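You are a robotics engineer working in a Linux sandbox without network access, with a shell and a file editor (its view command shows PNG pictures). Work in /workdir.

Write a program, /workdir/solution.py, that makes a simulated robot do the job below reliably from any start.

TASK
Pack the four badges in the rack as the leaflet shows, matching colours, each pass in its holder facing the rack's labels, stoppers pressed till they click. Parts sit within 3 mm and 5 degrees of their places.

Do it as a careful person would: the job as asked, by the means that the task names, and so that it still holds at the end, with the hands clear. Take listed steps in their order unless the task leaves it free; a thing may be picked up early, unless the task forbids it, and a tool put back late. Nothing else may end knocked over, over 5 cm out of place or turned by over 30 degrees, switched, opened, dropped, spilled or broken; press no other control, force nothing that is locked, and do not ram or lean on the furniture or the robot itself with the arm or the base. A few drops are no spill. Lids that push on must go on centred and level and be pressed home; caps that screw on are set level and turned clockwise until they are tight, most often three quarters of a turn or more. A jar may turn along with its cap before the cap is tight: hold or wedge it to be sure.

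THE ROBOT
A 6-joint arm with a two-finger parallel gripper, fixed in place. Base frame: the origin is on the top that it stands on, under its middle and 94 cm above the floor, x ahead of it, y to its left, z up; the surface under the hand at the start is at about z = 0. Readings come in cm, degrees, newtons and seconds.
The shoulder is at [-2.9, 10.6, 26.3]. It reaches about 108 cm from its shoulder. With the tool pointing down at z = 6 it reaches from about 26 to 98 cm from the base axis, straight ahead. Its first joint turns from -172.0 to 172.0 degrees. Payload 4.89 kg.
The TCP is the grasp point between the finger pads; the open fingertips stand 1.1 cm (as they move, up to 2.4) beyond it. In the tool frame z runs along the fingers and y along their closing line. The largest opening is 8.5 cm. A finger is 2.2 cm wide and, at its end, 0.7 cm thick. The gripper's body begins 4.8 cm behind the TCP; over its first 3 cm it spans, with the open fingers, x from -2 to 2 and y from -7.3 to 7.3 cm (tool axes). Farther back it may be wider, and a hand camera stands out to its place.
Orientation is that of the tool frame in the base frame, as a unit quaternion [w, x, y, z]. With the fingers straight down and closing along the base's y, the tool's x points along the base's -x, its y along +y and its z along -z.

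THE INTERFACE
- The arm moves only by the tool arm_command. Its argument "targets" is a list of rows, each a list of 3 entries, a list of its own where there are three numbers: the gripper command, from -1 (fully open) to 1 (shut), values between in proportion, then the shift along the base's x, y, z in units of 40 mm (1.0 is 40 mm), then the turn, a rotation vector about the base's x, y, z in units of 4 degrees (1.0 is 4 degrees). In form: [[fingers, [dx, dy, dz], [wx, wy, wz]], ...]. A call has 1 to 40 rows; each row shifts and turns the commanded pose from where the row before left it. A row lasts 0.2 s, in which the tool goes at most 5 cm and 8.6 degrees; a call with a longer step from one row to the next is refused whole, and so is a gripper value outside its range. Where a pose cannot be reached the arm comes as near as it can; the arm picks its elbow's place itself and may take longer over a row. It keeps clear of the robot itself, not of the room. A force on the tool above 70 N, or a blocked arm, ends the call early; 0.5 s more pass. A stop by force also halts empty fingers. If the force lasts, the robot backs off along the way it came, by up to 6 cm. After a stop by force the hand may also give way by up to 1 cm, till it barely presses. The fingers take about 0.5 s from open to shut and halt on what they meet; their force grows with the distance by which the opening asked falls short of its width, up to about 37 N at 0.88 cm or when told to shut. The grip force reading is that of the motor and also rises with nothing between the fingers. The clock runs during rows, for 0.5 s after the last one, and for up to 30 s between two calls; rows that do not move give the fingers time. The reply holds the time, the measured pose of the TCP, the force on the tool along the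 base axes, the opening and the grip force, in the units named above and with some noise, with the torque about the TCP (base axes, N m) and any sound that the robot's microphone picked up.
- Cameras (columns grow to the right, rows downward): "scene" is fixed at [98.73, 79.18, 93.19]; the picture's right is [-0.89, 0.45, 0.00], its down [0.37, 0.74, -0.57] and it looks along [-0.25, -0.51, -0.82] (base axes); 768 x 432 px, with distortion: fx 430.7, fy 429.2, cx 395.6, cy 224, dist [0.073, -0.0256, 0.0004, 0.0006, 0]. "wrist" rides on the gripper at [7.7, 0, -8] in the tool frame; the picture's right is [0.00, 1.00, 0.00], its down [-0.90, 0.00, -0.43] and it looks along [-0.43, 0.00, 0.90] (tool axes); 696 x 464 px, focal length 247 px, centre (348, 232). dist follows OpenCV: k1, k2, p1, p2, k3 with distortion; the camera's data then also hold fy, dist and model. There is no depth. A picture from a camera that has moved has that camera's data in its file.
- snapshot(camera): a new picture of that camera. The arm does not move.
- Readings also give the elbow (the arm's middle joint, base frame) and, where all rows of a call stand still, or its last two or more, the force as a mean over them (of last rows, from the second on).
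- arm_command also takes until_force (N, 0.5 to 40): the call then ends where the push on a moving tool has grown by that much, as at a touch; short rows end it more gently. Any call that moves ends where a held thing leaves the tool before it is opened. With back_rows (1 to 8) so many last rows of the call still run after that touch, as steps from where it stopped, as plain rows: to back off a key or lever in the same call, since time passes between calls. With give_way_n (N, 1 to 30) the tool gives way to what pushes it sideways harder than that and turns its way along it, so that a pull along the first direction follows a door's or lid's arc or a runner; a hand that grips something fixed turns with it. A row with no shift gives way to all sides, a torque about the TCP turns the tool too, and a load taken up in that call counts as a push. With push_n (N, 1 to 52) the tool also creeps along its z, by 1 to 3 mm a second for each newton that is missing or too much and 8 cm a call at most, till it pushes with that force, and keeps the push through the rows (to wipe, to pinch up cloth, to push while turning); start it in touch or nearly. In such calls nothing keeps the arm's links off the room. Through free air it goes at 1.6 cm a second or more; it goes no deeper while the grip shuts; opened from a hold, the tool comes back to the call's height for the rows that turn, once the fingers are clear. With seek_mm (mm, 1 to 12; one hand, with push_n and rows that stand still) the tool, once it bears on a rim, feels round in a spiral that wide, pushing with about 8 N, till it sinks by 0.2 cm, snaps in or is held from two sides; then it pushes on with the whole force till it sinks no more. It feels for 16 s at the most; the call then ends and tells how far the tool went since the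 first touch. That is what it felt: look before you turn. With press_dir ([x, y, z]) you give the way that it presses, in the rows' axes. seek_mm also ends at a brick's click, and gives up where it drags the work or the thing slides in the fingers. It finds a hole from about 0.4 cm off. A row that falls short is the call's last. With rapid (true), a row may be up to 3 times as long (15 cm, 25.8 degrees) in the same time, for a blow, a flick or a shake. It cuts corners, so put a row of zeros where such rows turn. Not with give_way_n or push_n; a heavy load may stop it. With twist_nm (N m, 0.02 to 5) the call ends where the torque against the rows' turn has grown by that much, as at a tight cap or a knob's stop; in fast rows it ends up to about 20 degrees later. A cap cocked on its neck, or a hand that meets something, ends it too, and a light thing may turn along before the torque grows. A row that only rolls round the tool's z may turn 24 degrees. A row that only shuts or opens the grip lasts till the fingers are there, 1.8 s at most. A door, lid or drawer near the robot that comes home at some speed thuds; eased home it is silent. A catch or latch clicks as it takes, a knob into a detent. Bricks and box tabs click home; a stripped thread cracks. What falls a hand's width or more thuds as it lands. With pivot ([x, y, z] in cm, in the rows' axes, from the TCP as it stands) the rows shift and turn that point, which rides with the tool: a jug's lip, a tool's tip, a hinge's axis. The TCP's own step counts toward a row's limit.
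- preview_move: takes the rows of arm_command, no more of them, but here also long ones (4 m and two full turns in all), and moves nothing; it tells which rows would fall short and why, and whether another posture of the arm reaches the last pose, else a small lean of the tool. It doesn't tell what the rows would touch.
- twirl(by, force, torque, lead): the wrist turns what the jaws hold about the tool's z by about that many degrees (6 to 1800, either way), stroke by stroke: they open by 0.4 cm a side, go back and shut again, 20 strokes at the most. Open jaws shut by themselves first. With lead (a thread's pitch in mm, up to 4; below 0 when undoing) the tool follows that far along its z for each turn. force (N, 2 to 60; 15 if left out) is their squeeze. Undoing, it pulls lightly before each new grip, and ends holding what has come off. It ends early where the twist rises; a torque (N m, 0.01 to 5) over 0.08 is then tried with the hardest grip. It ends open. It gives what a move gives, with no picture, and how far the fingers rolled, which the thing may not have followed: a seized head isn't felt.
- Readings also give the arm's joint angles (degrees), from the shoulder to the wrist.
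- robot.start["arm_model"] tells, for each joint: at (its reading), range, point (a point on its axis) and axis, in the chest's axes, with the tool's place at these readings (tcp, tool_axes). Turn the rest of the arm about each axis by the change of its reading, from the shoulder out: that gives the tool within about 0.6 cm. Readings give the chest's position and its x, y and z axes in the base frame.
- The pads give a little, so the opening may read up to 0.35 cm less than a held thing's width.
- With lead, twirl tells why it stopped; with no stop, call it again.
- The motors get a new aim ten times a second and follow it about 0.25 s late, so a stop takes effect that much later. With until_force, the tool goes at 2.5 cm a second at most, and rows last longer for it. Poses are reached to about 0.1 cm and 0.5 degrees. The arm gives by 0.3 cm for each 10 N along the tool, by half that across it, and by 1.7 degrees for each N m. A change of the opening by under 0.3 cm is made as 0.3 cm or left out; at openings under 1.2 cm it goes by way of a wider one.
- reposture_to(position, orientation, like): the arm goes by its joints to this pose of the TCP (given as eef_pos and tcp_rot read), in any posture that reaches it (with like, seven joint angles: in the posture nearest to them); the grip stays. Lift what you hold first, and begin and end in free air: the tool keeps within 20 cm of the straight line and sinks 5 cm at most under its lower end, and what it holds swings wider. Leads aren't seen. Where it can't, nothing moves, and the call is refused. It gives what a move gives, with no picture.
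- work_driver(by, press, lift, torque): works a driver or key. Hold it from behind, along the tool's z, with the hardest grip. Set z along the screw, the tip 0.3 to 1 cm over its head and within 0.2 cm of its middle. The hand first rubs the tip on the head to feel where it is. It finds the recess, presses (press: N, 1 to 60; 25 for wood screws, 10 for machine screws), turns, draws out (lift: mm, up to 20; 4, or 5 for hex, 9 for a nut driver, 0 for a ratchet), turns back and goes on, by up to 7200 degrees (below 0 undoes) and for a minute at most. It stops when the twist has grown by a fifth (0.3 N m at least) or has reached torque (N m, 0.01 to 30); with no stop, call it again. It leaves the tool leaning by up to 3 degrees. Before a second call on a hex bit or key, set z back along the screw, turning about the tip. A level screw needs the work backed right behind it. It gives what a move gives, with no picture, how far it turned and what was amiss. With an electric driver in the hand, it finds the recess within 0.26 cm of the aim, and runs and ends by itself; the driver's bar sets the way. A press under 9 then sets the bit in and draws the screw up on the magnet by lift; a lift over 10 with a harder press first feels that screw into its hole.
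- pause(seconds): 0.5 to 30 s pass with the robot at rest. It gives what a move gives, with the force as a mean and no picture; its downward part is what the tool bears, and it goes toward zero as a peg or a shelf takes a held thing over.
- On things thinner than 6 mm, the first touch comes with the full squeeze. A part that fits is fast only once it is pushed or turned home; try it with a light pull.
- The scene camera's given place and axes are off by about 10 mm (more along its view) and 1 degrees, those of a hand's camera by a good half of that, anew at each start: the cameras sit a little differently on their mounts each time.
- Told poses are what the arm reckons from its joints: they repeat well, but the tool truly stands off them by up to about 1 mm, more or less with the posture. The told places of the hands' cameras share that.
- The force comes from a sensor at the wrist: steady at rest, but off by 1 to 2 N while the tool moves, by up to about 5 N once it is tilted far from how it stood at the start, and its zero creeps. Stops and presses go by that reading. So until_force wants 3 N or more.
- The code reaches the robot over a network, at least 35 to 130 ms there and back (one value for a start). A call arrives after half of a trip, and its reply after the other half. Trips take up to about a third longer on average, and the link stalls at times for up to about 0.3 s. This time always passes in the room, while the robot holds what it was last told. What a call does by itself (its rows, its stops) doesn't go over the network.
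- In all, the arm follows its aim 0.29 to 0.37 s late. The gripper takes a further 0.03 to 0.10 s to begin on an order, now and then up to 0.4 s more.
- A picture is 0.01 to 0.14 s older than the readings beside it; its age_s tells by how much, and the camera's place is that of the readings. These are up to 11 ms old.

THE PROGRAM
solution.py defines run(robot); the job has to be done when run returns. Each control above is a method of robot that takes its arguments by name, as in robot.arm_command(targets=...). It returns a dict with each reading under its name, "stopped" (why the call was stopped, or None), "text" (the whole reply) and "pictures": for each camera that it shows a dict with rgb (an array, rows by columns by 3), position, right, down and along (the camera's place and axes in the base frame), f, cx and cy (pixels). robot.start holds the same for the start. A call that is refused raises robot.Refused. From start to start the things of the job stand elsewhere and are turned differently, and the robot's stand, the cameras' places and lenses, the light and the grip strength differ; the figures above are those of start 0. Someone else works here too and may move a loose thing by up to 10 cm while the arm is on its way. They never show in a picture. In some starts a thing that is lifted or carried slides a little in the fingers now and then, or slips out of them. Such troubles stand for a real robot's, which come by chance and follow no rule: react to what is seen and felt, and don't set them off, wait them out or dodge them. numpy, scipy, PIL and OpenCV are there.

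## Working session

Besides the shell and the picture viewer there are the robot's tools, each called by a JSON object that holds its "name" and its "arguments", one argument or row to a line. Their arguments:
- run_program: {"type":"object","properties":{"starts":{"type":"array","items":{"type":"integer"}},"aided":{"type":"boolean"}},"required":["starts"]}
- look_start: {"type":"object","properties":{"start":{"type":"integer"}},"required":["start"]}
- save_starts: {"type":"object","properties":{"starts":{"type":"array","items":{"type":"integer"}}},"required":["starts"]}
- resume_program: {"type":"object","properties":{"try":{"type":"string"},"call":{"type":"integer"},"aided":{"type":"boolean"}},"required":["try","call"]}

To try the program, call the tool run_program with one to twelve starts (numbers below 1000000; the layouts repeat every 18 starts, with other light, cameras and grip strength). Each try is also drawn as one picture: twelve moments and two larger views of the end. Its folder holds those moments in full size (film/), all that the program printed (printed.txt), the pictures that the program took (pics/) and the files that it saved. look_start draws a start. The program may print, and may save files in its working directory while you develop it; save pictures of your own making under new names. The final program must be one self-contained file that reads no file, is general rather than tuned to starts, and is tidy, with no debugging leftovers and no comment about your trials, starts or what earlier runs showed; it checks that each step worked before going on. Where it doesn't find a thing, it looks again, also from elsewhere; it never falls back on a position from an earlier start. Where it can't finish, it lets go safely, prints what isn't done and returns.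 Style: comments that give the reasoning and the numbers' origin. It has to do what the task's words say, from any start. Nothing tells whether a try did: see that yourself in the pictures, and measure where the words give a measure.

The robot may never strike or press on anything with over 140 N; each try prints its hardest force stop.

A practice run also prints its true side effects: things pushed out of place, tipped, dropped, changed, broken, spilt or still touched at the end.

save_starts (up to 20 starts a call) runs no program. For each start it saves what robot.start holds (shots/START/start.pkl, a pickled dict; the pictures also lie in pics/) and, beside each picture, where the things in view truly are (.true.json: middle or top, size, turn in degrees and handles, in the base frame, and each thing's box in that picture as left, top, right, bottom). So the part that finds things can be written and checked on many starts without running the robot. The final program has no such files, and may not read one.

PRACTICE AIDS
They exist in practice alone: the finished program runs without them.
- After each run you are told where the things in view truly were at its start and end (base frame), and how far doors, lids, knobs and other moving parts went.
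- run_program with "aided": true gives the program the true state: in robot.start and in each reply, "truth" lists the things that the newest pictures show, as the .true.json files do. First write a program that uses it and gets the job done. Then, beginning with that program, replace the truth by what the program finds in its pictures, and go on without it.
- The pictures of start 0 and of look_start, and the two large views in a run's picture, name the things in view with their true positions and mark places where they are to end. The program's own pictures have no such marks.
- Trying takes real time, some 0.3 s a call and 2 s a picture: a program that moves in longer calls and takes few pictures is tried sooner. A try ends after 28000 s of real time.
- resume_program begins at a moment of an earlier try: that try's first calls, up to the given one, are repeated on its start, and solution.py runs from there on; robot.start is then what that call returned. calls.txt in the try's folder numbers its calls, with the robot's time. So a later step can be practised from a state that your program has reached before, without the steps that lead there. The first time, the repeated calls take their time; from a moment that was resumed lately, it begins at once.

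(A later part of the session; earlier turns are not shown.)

```bash
cd /workdir; wc -l src/*.py; cat src/a_base.py src/b_shapes.py
```

```text
  130 src/a_base.py
  111 src/b_shapes.py
  374 src/c_vision.py
  113 src/d_reach.py
  110 src/e_arm.py
  312 src/f_kit.py
  396 src/g_pack.py
 1546 total
"""Packs four badges: sleeves, lanyard bundles, passes and stoppers, in the leaflet's order.

Lengths are in cm and angles in degrees; a pose is a 4 x 4 matrix in the base frame, and the
table top is z = 0.  Each thing's own frame has x along its width, y towards its front and its
origin in the middle of its foot.
"""
import collections
import functools
import itertools

import cv2
import numpy as np
from scipy import fft
from scipy.optimize import linear_sum_assignment
from scipy.spatial.transform import Rotation

UP = np.array([0.0, 0.0, 1.0])


class Trouble(Exception):
    """A step did not work; the text says what was seen or felt."""


class Dropped(Trouble):
    """What the fingers held has left them."""


# ---------------------------------------------------------------------------------- poses

def shift(x=0.0, y=0.0, z=0.0):
    pose = np.eye(4)
    pose[:3, 3] = x, y, z
    return pose


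def turn(x=0.0, y=0.0, z=0.0):
    """The pose that turns by this rotation vector."""
    pose = np.eye(4)
    pose[:3, :3] = cv2.Rodrigues(np.radians([x, y, z]).astype(float))[0]
    return pose


def flat(x, y, yaw):
    """A thing that stands on the table."""
    return shift(x, y) @ turn(z=yaw)


def inv(pose):
    back = np.eye(4)
    back[:3, :3] = pose[:3, :3].T
    back[:3, 3] = -pose[:3, 3] @ pose[:3, :3]
    return back


def apply(pose, points):
    return np.asarray(points, float) @ pose[:3, :3].T + pose[:3, 3]


def yaw_of(pose):
    return np.degrees(np.arctan2(pose[1, 0], pose[0, 0]))


def step_between(a, b):
    """The shift and the rotation vector, in base axes, that take pose a to pose b."""
    return b[:3, 3] - a[:3, 3], Rotation.from_matrix(b[:3, :3] @ a[:3, :3].T).as_rotvec(degrees=True)


def gap(a, b):
    """How far two poses are apart: (cm, degrees)."""
    return tuple(np.linalg.norm(part) for part in step_between(a, b))


def between(a, b, t):
    move, spin = step_between(a, b)
    pose = turn(*spin * t) @ a
    pose[:3, 3] = a[:3, 3] + move * t
    return pose


def raised(pose, z):
    return shift(z=z) @ pose


def pose_of(position, columns):
    pose = shift(*position)
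    u, _, v = np.linalg.svd(np.array(columns, float).T)
    pose[:3, :3] = u @ v
    return pose


# Fingers straight down, closing along y; the camera is then on the -x side and looks towards +x.
DOWN = np.diag([-1.0, 1.0, -1.0, 1.0])
#DBG{
import pickle, time
_LOG = []; _N = [0]; _TRUTH = [None]; _TAG = ['']
def log(*a):
    if isinstance(a[0], str) and a[0] == 'cmd':
        o = a[3]; _CLK[0] = o['clock']
        a = ('  cmd', a[1], a[2] or '', o['clock'], o['eef_pos'], 'F', o['wrist_force'], o['ft_torque'], 'w', o['width'], o['grasp_force'], (o['stopped'] or '').replace('the force on the tool changed by as much as was asked; the commanded pose now lies on the row\'s line, as far along as the tool got', 'touch'), o.get('heard', ''))
    with open('log.txt', 'a') as f:
        print(*[np.round(x, 2).tolist() if isinstance(x, (np.ndarray, np.floating)) else x for x in a], file=f)
_CLK = [0]
def keep(view, shot):
    view.number = _N[0]; _N[0] += 1; _TRUTH[0] = shot.get('truth'); view.truth = _TRUTH[0]
    pic = dict(shot['pictures']['wrist']); pic['rgb'] = cv2.imencode('.png', pic['rgb'])[1]
    pickle.dump(dict(picture=pic, width=view.opening, truth=view.truth, mount=view.mount.true, tag=_TAG[0], state=state()), open('v%03d.pkl' % view.number, 'wb'))
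    log('look', view.number, _TAG[0], view.tool[:3, 3])
    return view
_HELD = []; _P = [None]; _LAST = [None]
def in_hand(arm):
    if _HELD and arm.reply.get('truth'):
        _TRUTH[0] = arm.reply['truth']; pose = arm.pose @ inv(_HELD[1]); T = tparts(_HELD[0]); c = apply(pose, (0, 0, _HELD[2] / 2))
        if T:
            t = min(T, key=lambda t: np.linalg.norm(t[1][:3, 3] - c))[0]; off = apply(inv(pose), t['centre']) - (0, 0, _HELD[2] / 2)
            if _LAST[0] is not None and (np.abs(off - _LAST[0])[[0, 2]].max() > 0.25): log('! hand', _CLK[0], arm.pose[2, 3].round(), off, 'tilt', t['tilt'], t['foot_top_z'], 'w', arm.opening, arm.reply['stopped'] or '', arm.reply.get('heard', ''))
            _LAST[0] = off
    else: _LAST[0] = None
def state():
    if _P[0] is None: return None
    k = _P[0].kit
    return dict(rack=k.rack, leaflet=k.leaflet, stands={K.name: (s.pose, dict(s.parts)) for K, s in k.stands.items()}, stoppers=list(k.stoppers), packed=list(k.packed), labels=k.labels, grasp=_P[0].grasp)
def xyy(T): return np.array([T[0, 3], T[1, 3], yaw_of(T)])
def tparts(kind):
    return [(t, shift(*t['centre'])) for t in _TRUTH[0] or [] if [k for k in ('stopper', 'sleeve', 'bundle', 'pass') if k in t['name']][0] == kind]
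def tcheck(label, kind, pose, height):
    c = apply(pose, (0, 0, height / 2)); T = tparts(kind)
    if T:
        t = min(T, key=lambda t: np.linalg.norm(t[1][:3, 3] - c))[0]
        log('TRUE', label, t['name'], 'off', apply(inv(pose), t['centre']) - (0, 0, height / 2), 'yaw', round(float((t['yaw'] + 180 - yaw_of(pose) + 180) % 360 - 180), 1), 'tilt', t['tilt'], t['foot_top_z'])
#DBG}

# --------------------------------------------------------------------------------- shapes

def outline(x, y, half_x, half_y, z):
    """The four edges of a level rectangle."""
    corners = [(x + a * half_x, y + b * half_y, z) for a, b in ((-1, -1), (1, -1), (1, 1), (-1, 1))]
    return list(zip(corners, corners[1:] + corners[:1]))


def block(x, y, half_x, half_y, z0, z1):
    return (x - half_x, y - half_y, z0), (x + half_x, y + half_y, z1)


def filled(blocks, spacing):
    """Points all through the blocks."""
    return np.array([p for low, high in blocks for p in itertools.product(
        *(np.linspace(a, b, 1 + int(np.ceil(abs(b - a) / spacing))) for a, b in zip(low, high)))])


def walls(x, y, outer, inner, top):
    """The four walls of a pocket, as blocks."""
    (a, b), (c, d) = outer, inner
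    return ([block(x, y + s * (b + d) / 2, a, (b - d) / 2, 0, top) for s in (-1, 1)]
            + [block(x + s * (a + c) / 2, y, (a - c) / 2, b, 0, top) for s in (-1, 1)])


class Shape:
    """The edges that a thing shows, as points with tangents, and the blocks that hide them."""

    def __init__(self, edges, blocks=(), spacing=0.5):
        points, tangents = [], []
        for start, end in np.array(edges, float):
            length = np.linalg.norm(end - start)
            count = max(1, int(length / spacing))
            points += [start + (end - start) * (k + 1) / (count + 1) for k in range(count)]
            tangents += [(end - start) / length] * count
        self.points, self.tangents = np.array(points), np.array(tangents)
        self.blocks = np.array(blocks, float).reshape(-1, 2, 3)


# All sizes below were measured by fitting these outlines to calibrated close-ups of the kit.
POCKET_X = (15.6, 5.2, -5.2, -15.6)     # the rack's pockets, left to right as seen from its labels


def rack_shape():
    edges, blocks = outline(0, 0, 21.2, 3.2, 1.2), [block(0, 0, 21.2, 3.2, -1, 1.2)]
    for x in POCKET_X:
        edges += outline(x, 0, 4.9, 1.745, 4.0) + outline(x, 0, 4.25, 1.1, 3.75)
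        blocks += walls(x, 0, (4.9, 1.745), (4.25, 1.1), 3.75)
    return Shape(edges, blocks)


def leaflet_shape():
    """The board's outline and its long printed lines."""
    lines = [((-21, 0), (21, 0)), ((-21, 30), (21, 30)), ((-21, 0), (-21, 30)), ((21, 0), (21, 30)),
             ((-20, 26.8), (20, 26.8)), ((-20, 13.6), (20, 13.6)), ((-20, 7.2), (-6.4, 7.2)), ((-20, 5.3), (-6.4, 5.3))]
    return Shape([apply(LEAFLET_LEAN, [(x, 0, z) for x, z in line]) for line in lines], spacing=1.0)


def patch(half_x, y, z0, z1):
    """Level rows of points all over an upright rectangle on a thing's face."""
    x, z = np.meshgrid(np.linspace(-half_x, half_x, 12), np.linspace(z0, z1, 12))
    return np.dstack([x, np.full_like(x, y), z])


# How a thing is gripped by its faces: the height of its top, how far below that the fingertips
# go, the opening to come with, and the width that the gripper then reads.
Hold = collections.namedtuple("Hold", "top depth opening width")


class Kind:
    """One sort of part: its half width, half thickness and height, and how it is gripped."""

    def __init__(self, name, size, hold):
        self.name, self.size, self.hold = name, size, Hold(size[2], *hold)
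        self.body = block(0, 0, *size[:2], 0, size[2])


class Slotted(Kind):
    """A sort of part that comes upright in a stand with four slots (all widths are halves)."""

    def __init__(self, name, size, hold, opaque, slot, outer, inner, top):
        super().__init__(name, size, hold)
        self.top = top
        self.opaque = [block(0, 0, *b) for b in opaque]     # what it hides, leaning either way in its slot
        self.base = (slot[0] + outer[0] + 0.25, slot[1] + outer[1] + 0.85)
        self.slots = [(a * slot[0], b * slot[1]) for a in (-1, 1) for b in (-1, 1)]
        edges, blocks = outline(0, 0, *self.base, 1.0), [block(0, 0, *self.base, -1, 1.0)]
        for x, y in self.slots:
            edges += outline(x, y, *outer, top) + outline(x, y, *inner, top)
            blocks += walls(x, y, outer, inner, top)
        self.stand = Shape(edges, blocks)
        # The stand is pulled by an empty slot: by its outer wall if a finger fits in, else by both walls.
        thickness = outer[1] - inner[1] if inner[1] > 1 else 2 * outer[1]
        self.handle, self.handle_offset = Hold(top, 1.3, thickness + 1.8, thickness), outer[1] - thickness / 2


LEAFLET_LEAN = turn(x=31)
RACK, LEAFLET = rack_shape(), leaflet_shape()
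SLEEVE = Slotted("sleeve", (4.2, 1.05, 11.6), (2.6, 4.5, 2.1), [],
                 slot=(5.3, 3.8), outer=(4.8, 1.65), inner=(4.3, 1.15), top=2.8)
BUNDLE = Slotted("bundle", (3.7, 0.65, 10.4), (1.9, 2.5, 0.16), [(3.8, 0.8, 0, 5.8), (3.6, 0.45, 0, 10.5)],
                 slot=(4.8, 4.2), outer=(4.1, 0.8), inner=(3.57, 0.28), top=2.8)
PASS = Slotted("pass", (2.7, 0.04, 8.56), (1.8, 2.5, 0.08), [(2.8, 0.15, 0, 4), (2.8, 0.35, 4, 8.6)],
               slot=(3.8, 3.0), outer=(3.3, 0.57), inner=(2.85, 0.12), top=3.2)
# A stopper is held by its head alone: fingertips lower than that would land on the sleeve's rim.
STOPPER = Kind("stopper", (4.2, 1.05, 1.7), (0.95, 4.0, 2.1))
STOPPER_HEAD = Shape(outline(0, 0, 4.2, 1.05, 1.7) + outline(0, 0, 4.2, 1.05, 0.6),
                     [block(0, 0, 4.2, 1.05, 0.6, 1.7)], 0.3)
STEPS = [SLEEVE, BUNDLE, PASS, STOPPER]
RIM = 12.8                              # the top of a sleeve in the rack
```

```bash
cd /workdir; cat src/c_vision.py
```

```text
# --------------------------------------------------------------------------------- seeing

def finger_tip(opening):
    """How far the fingertips stand beyond the TCP: they swing on 5.7 cm links."""
    return np.sqrt(5.715 ** 2 - (opening / 2 - 0.49) ** 2) - 3.3 + 0.1 * opening / 8.5


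def hand_blocks(opening):
    """The gripper in the tool frame: pad, finger and links of each side, and the palm."""
    tip, y = finger_tip(opening), opening / 2
    side = [((-1.1, y, tip - 3.75), (1.1, y + 0.7, tip)),
            ((-1.35, y + 0.4, tip - 6.0), (1.35, y + 1.5, tip - 1.3)),
            ((-1.35, y + 0.4, tip - 6.0), (1.35, y + 3.0, tip - 4.0)),
            ((-2.0, y - 0.3, tip - 8.0), (2.0, y + 3.3, tip - 4.9)),
            ((-2.0, 0.0, -9.0), (2.0, 5.8 + 0.3 * y, -4.8))]
    mirrored = [((a[0], -b[1], a[2]), (b[0], -a[1], b[2])) for a, b in side]
    return np.array(side + mirrored + [((-3.8, -3.8, -9.0), (2.0, 3.8, -4.8))])


def corners_of(low, high):
    return np.array(list(itertools.product(*zip(low, high))))


class Mount:
    """Where the wrist camera sits on the tool: as the robot tells it, and as measured."""

    def __init__(self, start):
        picture, model = start["pictures"]["wrist"], start["arm_model"]
        tool = pose_of(np.add(model["tcp"], start["chest position"]), model["tool_axes"])
        self.told = inv(tool) @ camera_pose(picture)
        # One reading's turn is rough; the camera's axes on the tool are known to be these.
        self.told[:3, :3] = (turn(y=-25.45) @ turn(z=90))[:3, :3]
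        self.true = self.told.copy()
        self.margin = 30                # px kept clear round the gripper until it is calibrated


def camera_pose(picture):
    return pose_of(picture["position"], [picture["right"], picture["down"], picture["along"]])


class View:
    """A wrist picture, with the tool's pose and the opening at which it was taken."""

    def __init__(self, picture, opening, mount):
        self.rgb, self.opening, self.mount = picture["rgb"], opening, mount
        self.tool = camera_pose(picture) @ inv(mount.told)
        self.f = picture["f"]
        self.centre = np.array([picture["cx"], picture["cy"]]) - 0.5    # pixel middles are whole
        # The square root evens out the grain between light and dark.
        self.image = cv2.GaussianBlur(np.sqrt(self.rgb.astype(np.float32) + 4), (0, 0), 0.6)
        rows = cv2.blur(self.image, (1, 5))
        self.grain = float(np.median(np.linalg.norm(np.diff(rows[::3], axis=1), axis=2)))
        self._free = None

    @property
    def camera(self):
        return self.tool @ self.mount.true

    def pixels(self, in_camera):
        return in_camera[..., :2] / np.maximum(in_camera[..., 2:], 0.5) * self.f + self.centre

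    def project(self, points):
        return self.pixels(apply(inv(self.camera), points))

    @property
    def free(self):
        """1 where the picture shows the room and not the gripper."""
        if self._free is None or self._free[0] != self.mount.margin:
            mask = np.zeros(self.rgb.shape[:2], np.uint8)
            for low, high in hand_blocks(self.opening):
                uv = self.pixels(apply(inv(self.mount.true), corners_of(low, high)))
                cv2.fillConvexPoly(mask, cv2.convexHull(np.round(uv).astype(np.int32)), 1)
            mask = cv2.distanceTransform(1 - mask, cv2.DIST_L2, 3) > self.mount.margin
            mask[:4] = mask[-4:] = mask[:, :4] = mask[:, -4:] = False
            self._free = self.mount.margin, mask.astype(np.uint8)
        return self._free[1]

    def shows(self, points, hiders=()):
        """Which points lie in the picture, hidden neither by the gripper nor by (pose, blocks)."""
        in_camera = apply(inv(self.camera), points)
        u, v = np.round(self.pixels(in_camera)).astype(int).T
        rows, columns = self.free.shape
        seen = (in_camera[:, 2] > 2) & (self.free[v.clip(0, rows - 1), u.clip(0, columns - 1)] > 0)
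        for pose, blocks in hiders:
            if len(blocks) and seen.any():
                back = inv(pose)
                seen[seen] = ~blocked(apply(back, points[seen]), apply(back, self.camera[:3, 3]), blocks)
        return seen

    def colours(self, points):
        return sample(self.image, self.project(points)[None])[0] ** 2

    def white(self):
        """The table's colour: that of the picture's lighter part."""
        colours = self.image[::4, ::4][self.free[::4, ::4] > 0] ** 2
        return np.median(colours[colours.sum(1) >= np.percentile(colours.sum(1), 50)], 0)

    def woodness(self):
        """0 to 1.  Wood's log(red / green) lies about 0.2 above that of the table and the floor."""
        warm = cv2.GaussianBlur(2 * np.log(self.image[..., 0] / self.image[..., 1]), (0, 0), 1)
        return np.clip((warm - np.median(warm[self.free > 0]) - 0.06) / 0.07, 0, 1)


def sample(image, uv, how=cv2.INTER_LINEAR):
    uv = uv.astype(np.float32)
    return cv2.remap(image, uv[..., 0], uv[..., 1], how, borderMode=cv2.BORDER_REPLICATE)


def blocked(points, eye, blocks):
    """Whether the sight lines from the points to the eye pass through any of the blocks."""
    rays = eye - points
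    rays[np.abs(rays) < 1e-9] = 1e-9
    blocks = np.asarray(blocks, float)
    a = (blocks[:, 0] + 0.03 - points[:, None]) / rays[:, None]
    b = (blocks[:, 1] - 0.03 - points[:, None]) / rays[:, None]
    enter, leave = np.minimum(a, b).max(2), np.maximum(a, b).min(2)
    return ((leave > enter) & (leave > 0) & (enter < 1)).any(1)


def nearest_edges(view, uv, tangent, reach):
    """For each pixel the normal, the way along it to the likeliest edge, and a weight, 0 to 1."""
    normal = np.c_[-tangent[:, 1], tangent[:, 0]]
    steps = np.arange(-reach - 1, reach + 1.01, 0.5)
    across = uv[:, None] + normal[:, None] * steps[:, None]
    profile = sum(sample(view.image, across + k * tangent[:, None], cv2.INTER_CUBIC) for k in range(-2, 3)) / 5
    slope, steps = np.linalg.norm(profile[:, 2:] - profile[:, :-2], axis=2), steps[1:-1]
    middle = slope[:, 1:-1]
    merit = middle * np.exp(-0.5 * (steps[1:-1] / (0.6 * reach)) ** 2)
    merit *= (middle >= slope[:, 2:]) & (middle > slope[:, :-2])
    row, best = np.arange(len(uv)), merit.argmax(1) + 1
    a, b, c = (slope[row, best + k] for k in (-1, 0, 1))
    offset = steps[best] + 0.25 * (a - c) / np.minimum(a - 2 * b + c, -1e-6)
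    weight = np.clip((b - 2 * view.grain) / (0.15 + 2 * view.grain), 0, 1) * (merit.max(1) > 0)
    return normal, np.where(weight > 0, offset, 0), weight


Match = collections.namedtuple("Match", "view points tangents normal edge weight")


def match_edges(view, shape, pose, reach, hiders=()):
    """The shape's visible points, each with the picture's edge next to it (or None)."""
    points = apply(pose, shape.points)
    uv = view.project(points)
    along = view.project(points + 0.1 * shape.tangents @ pose[:3, :3].T) - uv
    length = np.linalg.norm(along, axis=1)
    seen = view.shows(points, [(pose, shape.blocks), *hiders]) & (length > 0.1)
    if not seen.any():
        return None
    normal, offset, weight = nearest_edges(view, uv[seen], along[seen] / length[seen, None], reach)
    return Match(view, shape.points[seen], shape.tangents[seen], normal, uv[seen] + normal * offset[:, None], weight)


def misfit(match, pose):
    """Pixel distances from the edges, and how they change with the thing's and the camera's pose."""
    view, points, _, normal, edge, _ = match
    to_camera = inv(view.camera) @ pose
    c = apply(to_camera, points)
    pull = np.c_[normal, -(normal * c[:, :2]).sum(1) / c[:, 2]] * (view.f / c[:, 2:])
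    own, degree = pull @ to_camera[:3, :3], np.pi / 180
    slopes = np.c_[own, np.cross(points, own) * degree, -pull, np.cross(pull, c) * degree]
    return ((view.pixels(c) - edge) * normal).sum(1), slopes


def settle(matches, pose, doubt, spread, moved):
    """Robust Gauss-Newton steps on the pose and, with twelve doubts, on the camera's mount too.

    doubt holds how unsure the first guess is (cm and degrees, in the thing's axes; 0 is fixed),
    spread the pixel distance at which an edge counts half, moved the corrections so far.
    """
    free = np.flatnonzero(doubt)
    stiffness = 1 / np.asarray(doubt, float)[free] ** 2
    for _ in range(3):
        errors, slopes = (np.concatenate(part) for part in zip(*(misfit(m, pose) for m in matches)))
        weight = np.concatenate([m.weight for m in matches]) / (1 + (errors / spread) ** 2)
        slopes, change = slopes[:, free], np.zeros(12)
        change[free] = -np.linalg.solve(slopes.T @ (slopes * weight[:, None]) + np.diag(stiffness),
                                        slopes.T @ (weight * errors) + stiffness * moved[free])
        moved += change
        pose = pose @ shift(*change[:3]) @ turn(*change[3:6])
        if len(doubt) > 6:
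            mount = matches[0].view.mount
            mount.true = mount.true @ shift(*change[6:9]) @ turn(*change[9:])
    return pose


ON_TABLE = (1.0, 1.0, 0, 0, 0, 5.0)     # doubts of a thing that can only slide and turn
CALIBRATION = ON_TABLE + (0.3,) * 6     # the same, and those of the camera's mount
NEAR, FAR = (1.5, 3), (12, 24)          # cm and degrees to search: for a thing left alone, and one that was moved
FOUND, SURE = 0.4, 0.55                 # the least support of a fit: where a thing is expected, and anywhere


class Fit:
    """A shape's pose refined on the edges in some views.

    support is the share of its visible points that lie on an edge: the lesser of the shares
    along and across it, since a thing that has slid along itself still matches its long edges.
    """

    def __init__(self, views, shape, pose, doubt=ON_TABLE, reaches=(3, 2, 2), hiders=()):
        self.pose, self.support, self.matches = pose, 0.0, []
        moved = np.zeros(12)
        for reach in reaches:
            matches = [m for m in (match_edges(v, shape, self.pose, reach, hiders) for v in views) if m]
            if not matches:
                return
            self.pose = settle(matches, self.pose, doubt, 0.2 * reach, moved)
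        hits = np.concatenate([m.weight * (np.abs(misfit(m, self.pose)[0]) < 1) for m in matches])
        along = np.concatenate([np.abs(m.tangents[:, 0]) > 0.7 for m in matches])
        self.support = min(hits[part].sum() / max(part.sum(), 6) for part in (along, ~along))
        self.matches = matches


def edge_field(views, origin, cell, size, z, wooden, hiders):
    """The edges in the level plane z as a map: strength times exp(2i * direction)."""
    y, x = np.mgrid[:size[0], :size[1]]
    grid = np.dstack([origin[0] + cell * x, origin[1] + cell * y, np.full(size, z)])
    field, total = np.zeros(size, np.complex64), np.full(size, 1e-9, np.float32)
    for view in views:
        uv = view.project(grid)
        coarse = grid[::4, ::4]
        seen = view.shows(coarse.reshape(-1, 3), hiders).reshape(coarse.shape[:2])
        if not seen.any():
            continue
        seen = np.repeat(np.repeat(seen, 4, 0), 4, 1)[:size[0], :size[1]] & (sample(view.free, uv) > 0)
        distance = np.linalg.norm(grid - view.camera[:3, 3], axis=2)
        blur = 0.4 * cell * view.f / distance[seen].min(initial=100)
        image = sample(cv2.GaussianBlur(view.image, (0, 0), blur), uv)
        slope = cv2.Sobel(image, -1, 1, 0, scale=1 / 8) + 1j * cv2.Sobel(image, -1, 0, 1, scale=1 / 8)
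        edges = (slope ** 2).sum(2)
        edges /= np.abs(edges) + (0.4 if wooden else 0.12) ** 2
        if wooden:
            edges *= sample(cv2.dilate(view.woodness(), np.ones((5, 5))), uv)
        weight = seen * (50 / distance) ** 3
        field += edges * weight
        total += weight
    return field / total


def search(views, shape, centre, radius, yaws, count, cell=0.4, wooden=False, hiders=(), apart=2.0):
    """The likeliest poses of a shape on the table, by correlating its level edges with the views'."""
    level = np.abs(shape.tangents[:, 2]) < 1e-6
    points, tangents = shape.points[level], shape.tangents[level]
    extent = np.linalg.norm(points[:, :2], axis=1).max()
    size = (cv2.getOptimalDFTSize(int(2 * (radius + extent) / cell) + 2),) * 2
    origin = np.asarray(centre[:2]) - cell * (size[0] // 2)
    heights = np.unique(points[:, 2].round(2))
    spectra = [fft.fft2(edge_field(views, origin, cell, size, z, wooden, hiders)) for z in heights]
    best, best_yaw = np.full(size, -1.0), np.zeros(size)
    for yaw in yaws:
        column, row = np.round(apply(turn(z=yaw), points)[:, :2] / cell).astype(int).T
        normal = -((tangents[:, 0] + 1j * tangents[:, 1]) * np.exp(1j * np.radians(yaw))) ** 2
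        product = 0
        for z, spectrum in zip(heights, spectra):
            stencil, here = np.zeros(size, np.complex64), np.abs(points[:, 2] - z) < 0.01
            np.add.at(stencil, (row[here], column[here]), normal[here])
            product = product + spectrum * fft.fft2(stencil).conj()
        score = fft.ifft2(product).real / len(points)
        best_yaw[score > best] = yaw
        best = np.maximum(best, score)
    y, x = np.mgrid[:size[0], :size[1]] * cell + origin[::-1, None, None]
    best[np.hypot(x - centre[0], y - centre[1]) > radius] = -1
    found = []
    for _ in range(count):
        at = np.unravel_index(best.argmax(), size)
        found.append((best[at], flat(x[at], y[at], best_yaw[at])))
        best[np.hypot(x - x[at], y - y[at]) < apart] = -1
    return found


def locate(views, shape, pose, radius, spin, hiders, wooden=True):
    """The best fit of a shape within a radius and a turn of a pose; hiders(pose) tells what hides it.

    Edges side by side trap a fit that starts 0.3 cm off, so it starts from several likely places,
    and again from all round the best of them.
    """
    def best(guesses):
        # A rack that is one pocket off fits as well as the true one, but it explains fewer edges.
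        return max((Fit(views, shape, guess, hiders=hiders(guess)) for guess in guesses),
                   key=lambda fit: fit.support * sum(len(match.points) for match in fit.matches))

    near = radius < 3
    cell = 0.15 if near else 0.3
    yaws = yaw_of(pose) + np.arange(-spin, spin + 0.1, 7 * cell)
    likely = search(views, shape, pose[:2, 3], radius, yaws, 5, cell, wooden, hiders(pose) if near else (), 3 * cell)
    pose = best([pose] + [guess for _, guess in likely]).pose
    return best(pose @ shift(x, y) for x, y in itertools.product((0, -0.4, 0.4), repeat=2))


def confirm(view, shape, pose, hiders, wooden=True):
    """The pose, slightly corrected, if one close view bears it out; None if that view leaves a doubt."""
    fit = Fit([view], shape, pose, (0.08, 0.08, 0, 0, 0, 0.5), hiders=hiders(pose))
    # From close up few edges show, and a false fit may gain up to 0.2 on the true one.
    rival = max(locate([view], shape, pose, *reach, hiders, wooden).support for reach in (NEAR, FAR))
    log('check', xyy(inv(pose) @ fit.pose), round(rival, 2), round(fit.support, 2))  #DBG
    return fit.pose if fit.support > max(FOUND, rival - 0.22) else None


def wood_map(views, origin, cell, size):
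    """The wood that the views show, from above, at about the height of the rack's walls."""
    y, x = np.mgrid[:size[0], :size[1]]
    grid = np.dstack([origin[0] + cell * x, origin[1] + cell * y, np.full(size, 2.5)])
    wood, total = np.zeros(size, np.float32), np.full(size, 1e-9, np.float32)
    for view in views:
        in_camera = apply(inv(view.camera), grid)
        uv = view.pixels(in_camera)
        steepness = view.camera[2, 3] / np.linalg.norm(in_camera, axis=2)
        weight = (in_camera[..., 2] > 2) * sample(view.free, uv, cv2.INTER_NEAREST) * steepness ** 8
        wood += weight * sample(view.woodness(), uv)
        total += weight
    return wood / total


def rough_rack(views):
    """The rack as the only bar of wood 42 cm long with bare table round it; None if there is none."""
    origin, cell = (-40, -110), 0.6
    wood = wood_map(views, origin, cell, (366, 260))
    y, x = np.mgrid[-43:44, -43:44] * cell
    best, pose = 0.55, None             # a whole rack scores over 0.8, a stand about 0.4
    for yaw in range(0, 180, 3):
        along, across = np.abs(apply(turn(z=-yaw), np.dstack([x, y, 0 * x]))[..., :2]).transpose(2, 0, 1)
        bar = (along < 21) & (across < 2.2)
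        ring = (along < 24) & (across < 7) & ((along > 22) | (across > 4.5))
        score = cv2.filter2D(wood, -1, (bar / bar.sum() - ring / ring.sum()).astype(np.float32))
        row, column = np.unravel_index(score.argmax(), score.shape)
        if score[row, column] > best:
            best, pose = score[row, column], flat(origin[0] + cell * column, origin[1] + cell * row, yaw)
    return pose


def calibrate(views, rack, leeway):
    """Measures the camera's mount on the rack, seen with the hand turned in different ways.

    Each view first finds the rack by itself, within leeway of the given pose; then one rack pose
    and one mount have to explain the edges of all of them.  Returns that joint fit.
    """
    matches = []
    for view in views:
        if view.shows(apply(rack, RACK.points)).mean() > 0.4:
            (_, pose), = search([view], RACK, rack[:2, 3], leeway, yaw_of(rack) + np.arange(-5, 6), 1, wooden=True)
            fit = Fit([view], RACK, pose, (1, 1, 1, 0, 0, 3), (4, 3, 2))
            if fit.support > 0.4:
                matches += fit.matches
    if len(matches) < 2:
        raise Trouble("the rack shows in too few pictures to calibrate the camera")
    moved = np.zeros(12)
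    for spread in (20, 4, 1):
        rack = settle(matches, rack, CALIBRATION, spread, moved)
    views[0].mount.margin = 5
    return Fit([match.view for match in matches], RACK, rack, CALIBRATION, (3, 2, 2))


def squarely(views, pose, points, normal, hiders):
    """The views of a flat patch on a thing, as (view, weight, points, which show); a close look weighs about 1."""
    points, normal = apply(pose, points), pose[:3, :3] @ normal
    for view in views:
        sight = view.camera[:3, 3] - points.reshape(-1, 3).mean(0)
        distance = np.linalg.norm(sight)
        seen = view.shows(points.reshape(-1, 3), hiders).reshape(points.shape[:-1])
        if seen.mean() > 0.6 and sight @ normal > 0.28 * distance:
            yield view, sight @ normal / distance * (35 / distance) ** 3, points, seen


def tint(views, pose, points, normal, hiders):
    """The colour of a flat patch against the table's, as (weight, log ratios) for each view of it."""
    return [(weight, np.log(np.median(view.colours(points[seen]), 0) / view.white))
            for view, weight, points, seen in squarely(views, pose, points, normal, hiders)]


def pattern(views, pose, lines, hiders):
    """How much the log colour varies along some lines on a face, as (weight, spread) for each full view of it."""
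    return [(weight, np.log([view.colours(line) for line in points]).std(1).mean())
            for view, weight, points, seen in squarely(views, pose, lines, (0, 1, 0), hiders) if seen.all()]
```

```bash
cd /workdir; cat src/d_reach.py src/e_arm.py
```

```text
# ------------------------------------------------------------------------------- reaching

# The arm's build, read off robot.start["arm_model"]: where its first two axes cross, its
# links' lengths and the ranges of its six joints, each less a few degrees.
SHOULDER = np.array([6.0, 0.0, 26.3])
UPPER_ARM, FOREARM, WRIST_SIDE, WRIST_OUT, HAND = 42.5, 39.2, 13.4, 10.0, 24.2
JOINT_RANGES = np.array([(-168, 168), (-93, 110), (8, 162), (-64, 271), (15, 165), (-174, 174)])


def reach_of(pose):
    return np.linalg.norm(pose[:3, 3] - SHOULDER)


def cross(a, b):
    return np.array([a[1] * b[2] - a[2] * b[1], a[2] * b[0] - a[0] * b[2], a[0] * b[1] - a[1] * b[0]])


def forward(joints):
    """The tool's pose at these joint angles, and the links as (from, to, radius)."""
    base, shoulder, elbow, pitch, swing, roll = np.radians(joints)
    out = np.array([np.cos(base), np.sin(base), 0])
    side = cross(UP, out)
    bend = SHOULDER + UPPER_ARM * (out * np.sin(shoulder) + UP * np.cos(shoulder))
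    wrist = bend + FOREARM * (out * np.sin(shoulder + elbow) + UP * np.cos(shoulder + elbow))
    link = out * np.cos(shoulder + elbow - pitch) - UP * np.sin(shoulder + elbow - pitch)
    z = side * np.cos(swing) + cross(side, link) * np.sin(swing)
    x = -link * np.cos(roll) + cross(link, z) * np.sin(roll)
    knuckle = wrist + WRIST_SIDE * side + WRIST_OUT * link
    tool = shift(*knuckle + HAND * z)
    tool[:3, :3] = np.c_[x, cross(z, x), z]
    return tool, [(SHOULDER + 13.8 * side, bend + 13.8 * side, 5.0), (bend + 2 * side, bend + 15 * side, 5.8),
                  (bend, wrist, 3.9), (wrist - 1.3 * side, wrist + WRIST_SIDE * side, 4.0),
                  (knuckle - 12 * link, knuckle, 4.0), (knuckle - 2 * z, knuckle + 13.5 * z, 4.0)]


def inverse(tool):
    """The joint angles for a tool pose, elbow up as at the start; None if it is out of reach."""
    x, z = tool[:3, 0], tool[:3, 2]
    knuckle = tool[:3, 3] - HAND * z - SHOULDER
    radius = np.hypot(*knuckle[:2])
    if radius < WRIST_SIDE + 3:
        return None
    base = np.arctan2(knuckle[1], knuckle[0]) - np.arcsin(WRIST_SIDE / radius)
    out = np.array([np.cos(base), np.sin(base), 0])
    side = cross(UP, out)
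    link = cross(z, side) / max(np.linalg.norm(cross(z, side)), 1e-9)
    a, b = (knuckle - WRIST_OUT * link) @ out, (knuckle - WRIST_OUT * link)[2]
    elbow = np.arccos(np.clip((a * a + b * b - UPPER_ARM ** 2 - FOREARM ** 2) / (2 * UPPER_ARM * FOREARM), -1, 1))
    shoulder = np.arctan2(a, b) - np.arctan2(FOREARM * np.sin(elbow), UPPER_ARM + FOREARM * np.cos(elbow))
    joints = np.degrees([base, shoulder, elbow, shoulder + elbow - np.arctan2(-link[2], link @ out),
                         np.arccos(z @ side), np.arctan2(x @ cross(link, z), -x @ link)])
    return joints if ((joints > JOINT_RANGES[:, 0]) & (joints < JOINT_RANGES[:, 1])).all() else None


@functools.lru_cache(maxsize=None)
def hand_balls(opening):
    """The gripper and its camera as balls (x, y, z, radius) in the tool frame."""
    points = filled(hand_blocks(opening), 2.2)
    radius = np.where(points[:, 2] > -2.5, 0.0, 0.4)    # nothing to spare at the fingertips
    return np.vstack([np.c_[points, radius], [8.5, 0, -9.5, 3.8], [5.0, 0, -11.0, 3.5]])


# The robot's own plate and the mast on it, measured in pictures, and the table.
FIXTURES = [(np.eye(4), [block(0, -4, 15.5, 19, 0, 10.3), block(-9, -16, 5, 5, 0, 120),
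                         block(0, 0, 300, 300, -9, 0)])]


class Room:
    """What the arm has to keep clear of, as (pose, blocks)."""

    def __init__(self, things):
        things = [(inv(pose), b) for pose, blocks in [*FIXTURES, *things] for b in blocks]
        self.turns = np.array([back[:3, :3].T for back, _ in things])
        self.middles = np.array([np.mean(b, 0) - back[:3, 3] for back, b in things])[:, None]
        self.halves = np.array([np.subtract(b[1], b[0]) / 2 for _, b in things])[:, None]

    def distance(self, points):
        """How far each point is from the nearest thing; below 0 inside it."""
        outside = np.abs(points @ self.turns - self.middles) - self.halves
        return (np.linalg.norm(np.maximum(outside, 0), axis=2) + np.minimum(outside.max(2), 0)).min(0)

    def clearance(self, joints, opening, load=()):
        """The least distance from the arm, and from the points of its load, to anything."""
        tool, links = forward(joints)
        hand = np.vstack([hand_balls(opening), np.c_[np.reshape(load, (-1, 3)), np.zeros(len(load))]])
        points, radii = [apply(tool, hand[:, :3])], [hand[:, 3]]
        column = np.linalg.norm(points[0] - points[0].clip([*SHOULDER[:2], 0], SHOULDER), axis=1) - 8
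        for a, b, radius in links:
            points.append(np.linspace(a, b, 2 + int(np.linalg.norm(b - a) / 2.5)))
            radii.append(np.full(len(points[-1]), radius))
        return min((self.distance(np.vstack(points)) - np.concatenate(radii)).min(), (column - radii[0]).min())

    def admits(self, tools, opening, spare=0.3):
        """Whether the arm reaches all these tool poses, touching nothing, with travel left for corrections."""
        joints = [inverse(tool) for tool in tools]
        if any(q is None for q in joints):
            return False
        travel_left = np.minimum(joints - JOINT_RANGES[:, 0], JOINT_RANGES[:, 1] - joints)
        return ((travel_left > (4, 4, 9, 4, 10, 4)).all() and np.ptp(joints, axis=0)[5] < 150
                and all(self.clearance(q, opening) > spare for q in joints))


def grasps(hold, most):
    """Tool poses, in the thing's frame, for a grip on its top edge; the upright ones first.

    A grip on the faces leaves the hand free to lean in their plane, which adds up to 14 cm of reach.
    """
    for lean in sorted(range(-most, most + 1, 5), key=abs):
        corner = 1.1 * abs(np.sin(np.radians(lean)))    # a leaning fingertip's corner goes lower
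        for flip in (0, 180):
            yield (shift(z=hold.top - hold.depth + corner) @ turn(y=lean) @ turn(z=flip) @ DOWN
                   @ shift(z=-finger_tip(hold.width)))

# --------------------------------------------------------------------------------- moving

def perch(tool, height):
    """The joints for this tool pose raised to a height, and drawn in if that is out of reach."""
    inward = np.r_[SHOULDER[:2] - tool[:2, 3], 0]
    for share in (0, 0.03, 0.06, 0.1, 0.15, 0.2, 0.3, -0.2, -0.5):
        joints = inverse(shift(*inward * share) @ raised(tool, max(height - tool[2, 3], 0)))
        if joints is not None:
            return joints
    return None


def glide(start, goal):
    """Joint angles from start to goal, so close together that each step fits in one row."""
    probes = [forward(q)[0] for q in np.linspace(start, goal, 7)]
    rows = 6 * max(max(np.divide(gap(a, b), (4.0, 7.5))) for a, b in zip(probes, probes[1:]))
    return list(np.linspace(start, goal, 2 + int(rows))[1:])


class Arm:
    """The robot's moves and pictures, and its newest readings."""

    def __init__(self, robot):
        self.robot, self.reply, self.mount = robot, robot.start, Mount(robot.start)
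        self.fingers, self.aim = -1.0, self.pose    # as commanded; each row counts from the aim
        self.held = 0.0                 # the width of what it holds
        self.load = ()                  # points all through that, in the tool frame

    @property
    def pose(self):
        w, x, y, z = self.reply["tcp_rot"]
        return pose_of(self.reply["eef_pos"], Rotation.from_quat([x, y, z, w]).as_matrix().T)

    @property
    def joints(self):
        return np.delete(self.reply["joint angles"], 2)     # the third reading is a dummy

    @property
    def opening(self):
        return self.reply["width"]

    def follow(self, poses, rest=1, **options):
        """One row to each pose and some at rest.  Returns whether nothing stopped the arm."""
        rows = []
        for pose in poses:
            # The robot rounds each row to 0.01 cm; unless the aim does too, the errors add up.
            move, spin = (part.round(2) for part in step_between(self.aim, pose))
            rows.append([self.fingers, (move / 4).tolist(), (spin / 4).tolist()])
            self.aim = shift(*self.aim[:3, 3] + move) @ turn(*spin) @ shift(*-self.aim[:3, 3]) @ self.aim
        rows += [[self.fingers, [0, 0, 0], [0, 0, 0]]] * rest
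        for first in range(0, len(rows), 40):
            self.reply = self.robot.arm_command(targets=rows[first:first + 40], **options)
            log('cmd', len(rows), options, self.reply); in_hand(self)  #DBG
            if self.reply["stopped"]:
                self.aim = self.pose
            if self.held and (self.opening < self.held / 2 or "left the tool" in (self.reply["stopped"] or "")):
                self.held, self.load = 0.0, ()
                raise Dropped("a part slipped out of the fingers")
            if self.reply["stopped"]:
                return False
        log('      lag', *step_between(self.aim, self.pose))  #DBG
        return True

    def straight(self, target, step=2.0, **options):
        start = self.aim
        rows = 1 + int(max(np.divide(gap(start, target), (step, 3 * step))))
        if self.follow([between(start, target, (k + 1) / rows) for k in range(rows)], **options):
            return True
        if "on the row's line" in self.reply["stopped"]:    # a touch leaves the aim abreast of the tool
            way = step_between(start, target)[0]
            self.aim = between(start, target, step_between(start, self.pose)[0] @ way / (way @ way))
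        return False

    def rise(self, height, step=2.0, **options):
        return self.straight(raised(self.aim, height), step, **options)

    def route(self, target, room):
        """Joint angles to the target: the direct way if it is clear, else over the top of things."""
        opening, load = np.ceil(self.opening * 2) / 2, self.load
        start, goal = self.joints, inverse(target)
        if goal is None:
            return None
        # The lagging arm cuts corners, so the way keeps 2 cm clear unless its ends have less.
        spare = min(2.0, *(room.clearance(q, opening, load) - 0.2 for q in (start, goal)))
        for height in (0, 22, 30, 38, 46, 56):
            stops = [start, *([perch(self.pose, height), perch(target, height)] if height else []), goal]
            if all(q is not None for q in stops):
                way = [q for a, b in zip(stops, stops[1:]) for q in glide(a, b)]
                halves = [(a + b) / 2 for a, b in zip([start, *way], way)]
                if all(room.clearance(q, opening, load) > spare for q in way + halves):
                    return way
        return None

    def travel(self, target, room):
        self.aim = between(self.aim, self.pose, 0.5)    # takes up what touches have left unknown
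        way = self.route(target, room)
        if way is None:
            raise Trouble("no clear way for the arm")
        if not self.follow([forward(q)[0] for q in way[:-1]] + [target], rest=2):
            raise Trouble(f"stopped on the way: {self.reply['stopped']}")

    def grip(self, opening):
        self.fingers, self.held, self.load = float(np.clip(1 - opening / 4.25, -1, 1)), 0.0, ()
        self.follow([], rest=2)

    def look(self):
        shot = self.robot.snapshot(camera="wrist")  #DBG
        return keep(View(shot["pictures"]["wrist"], self.opening, self.mount), shot)  #DBG
        return View(self.robot.snapshot(camera="wrist")["pictures"]["wrist"], self.opening, self.mount)
```

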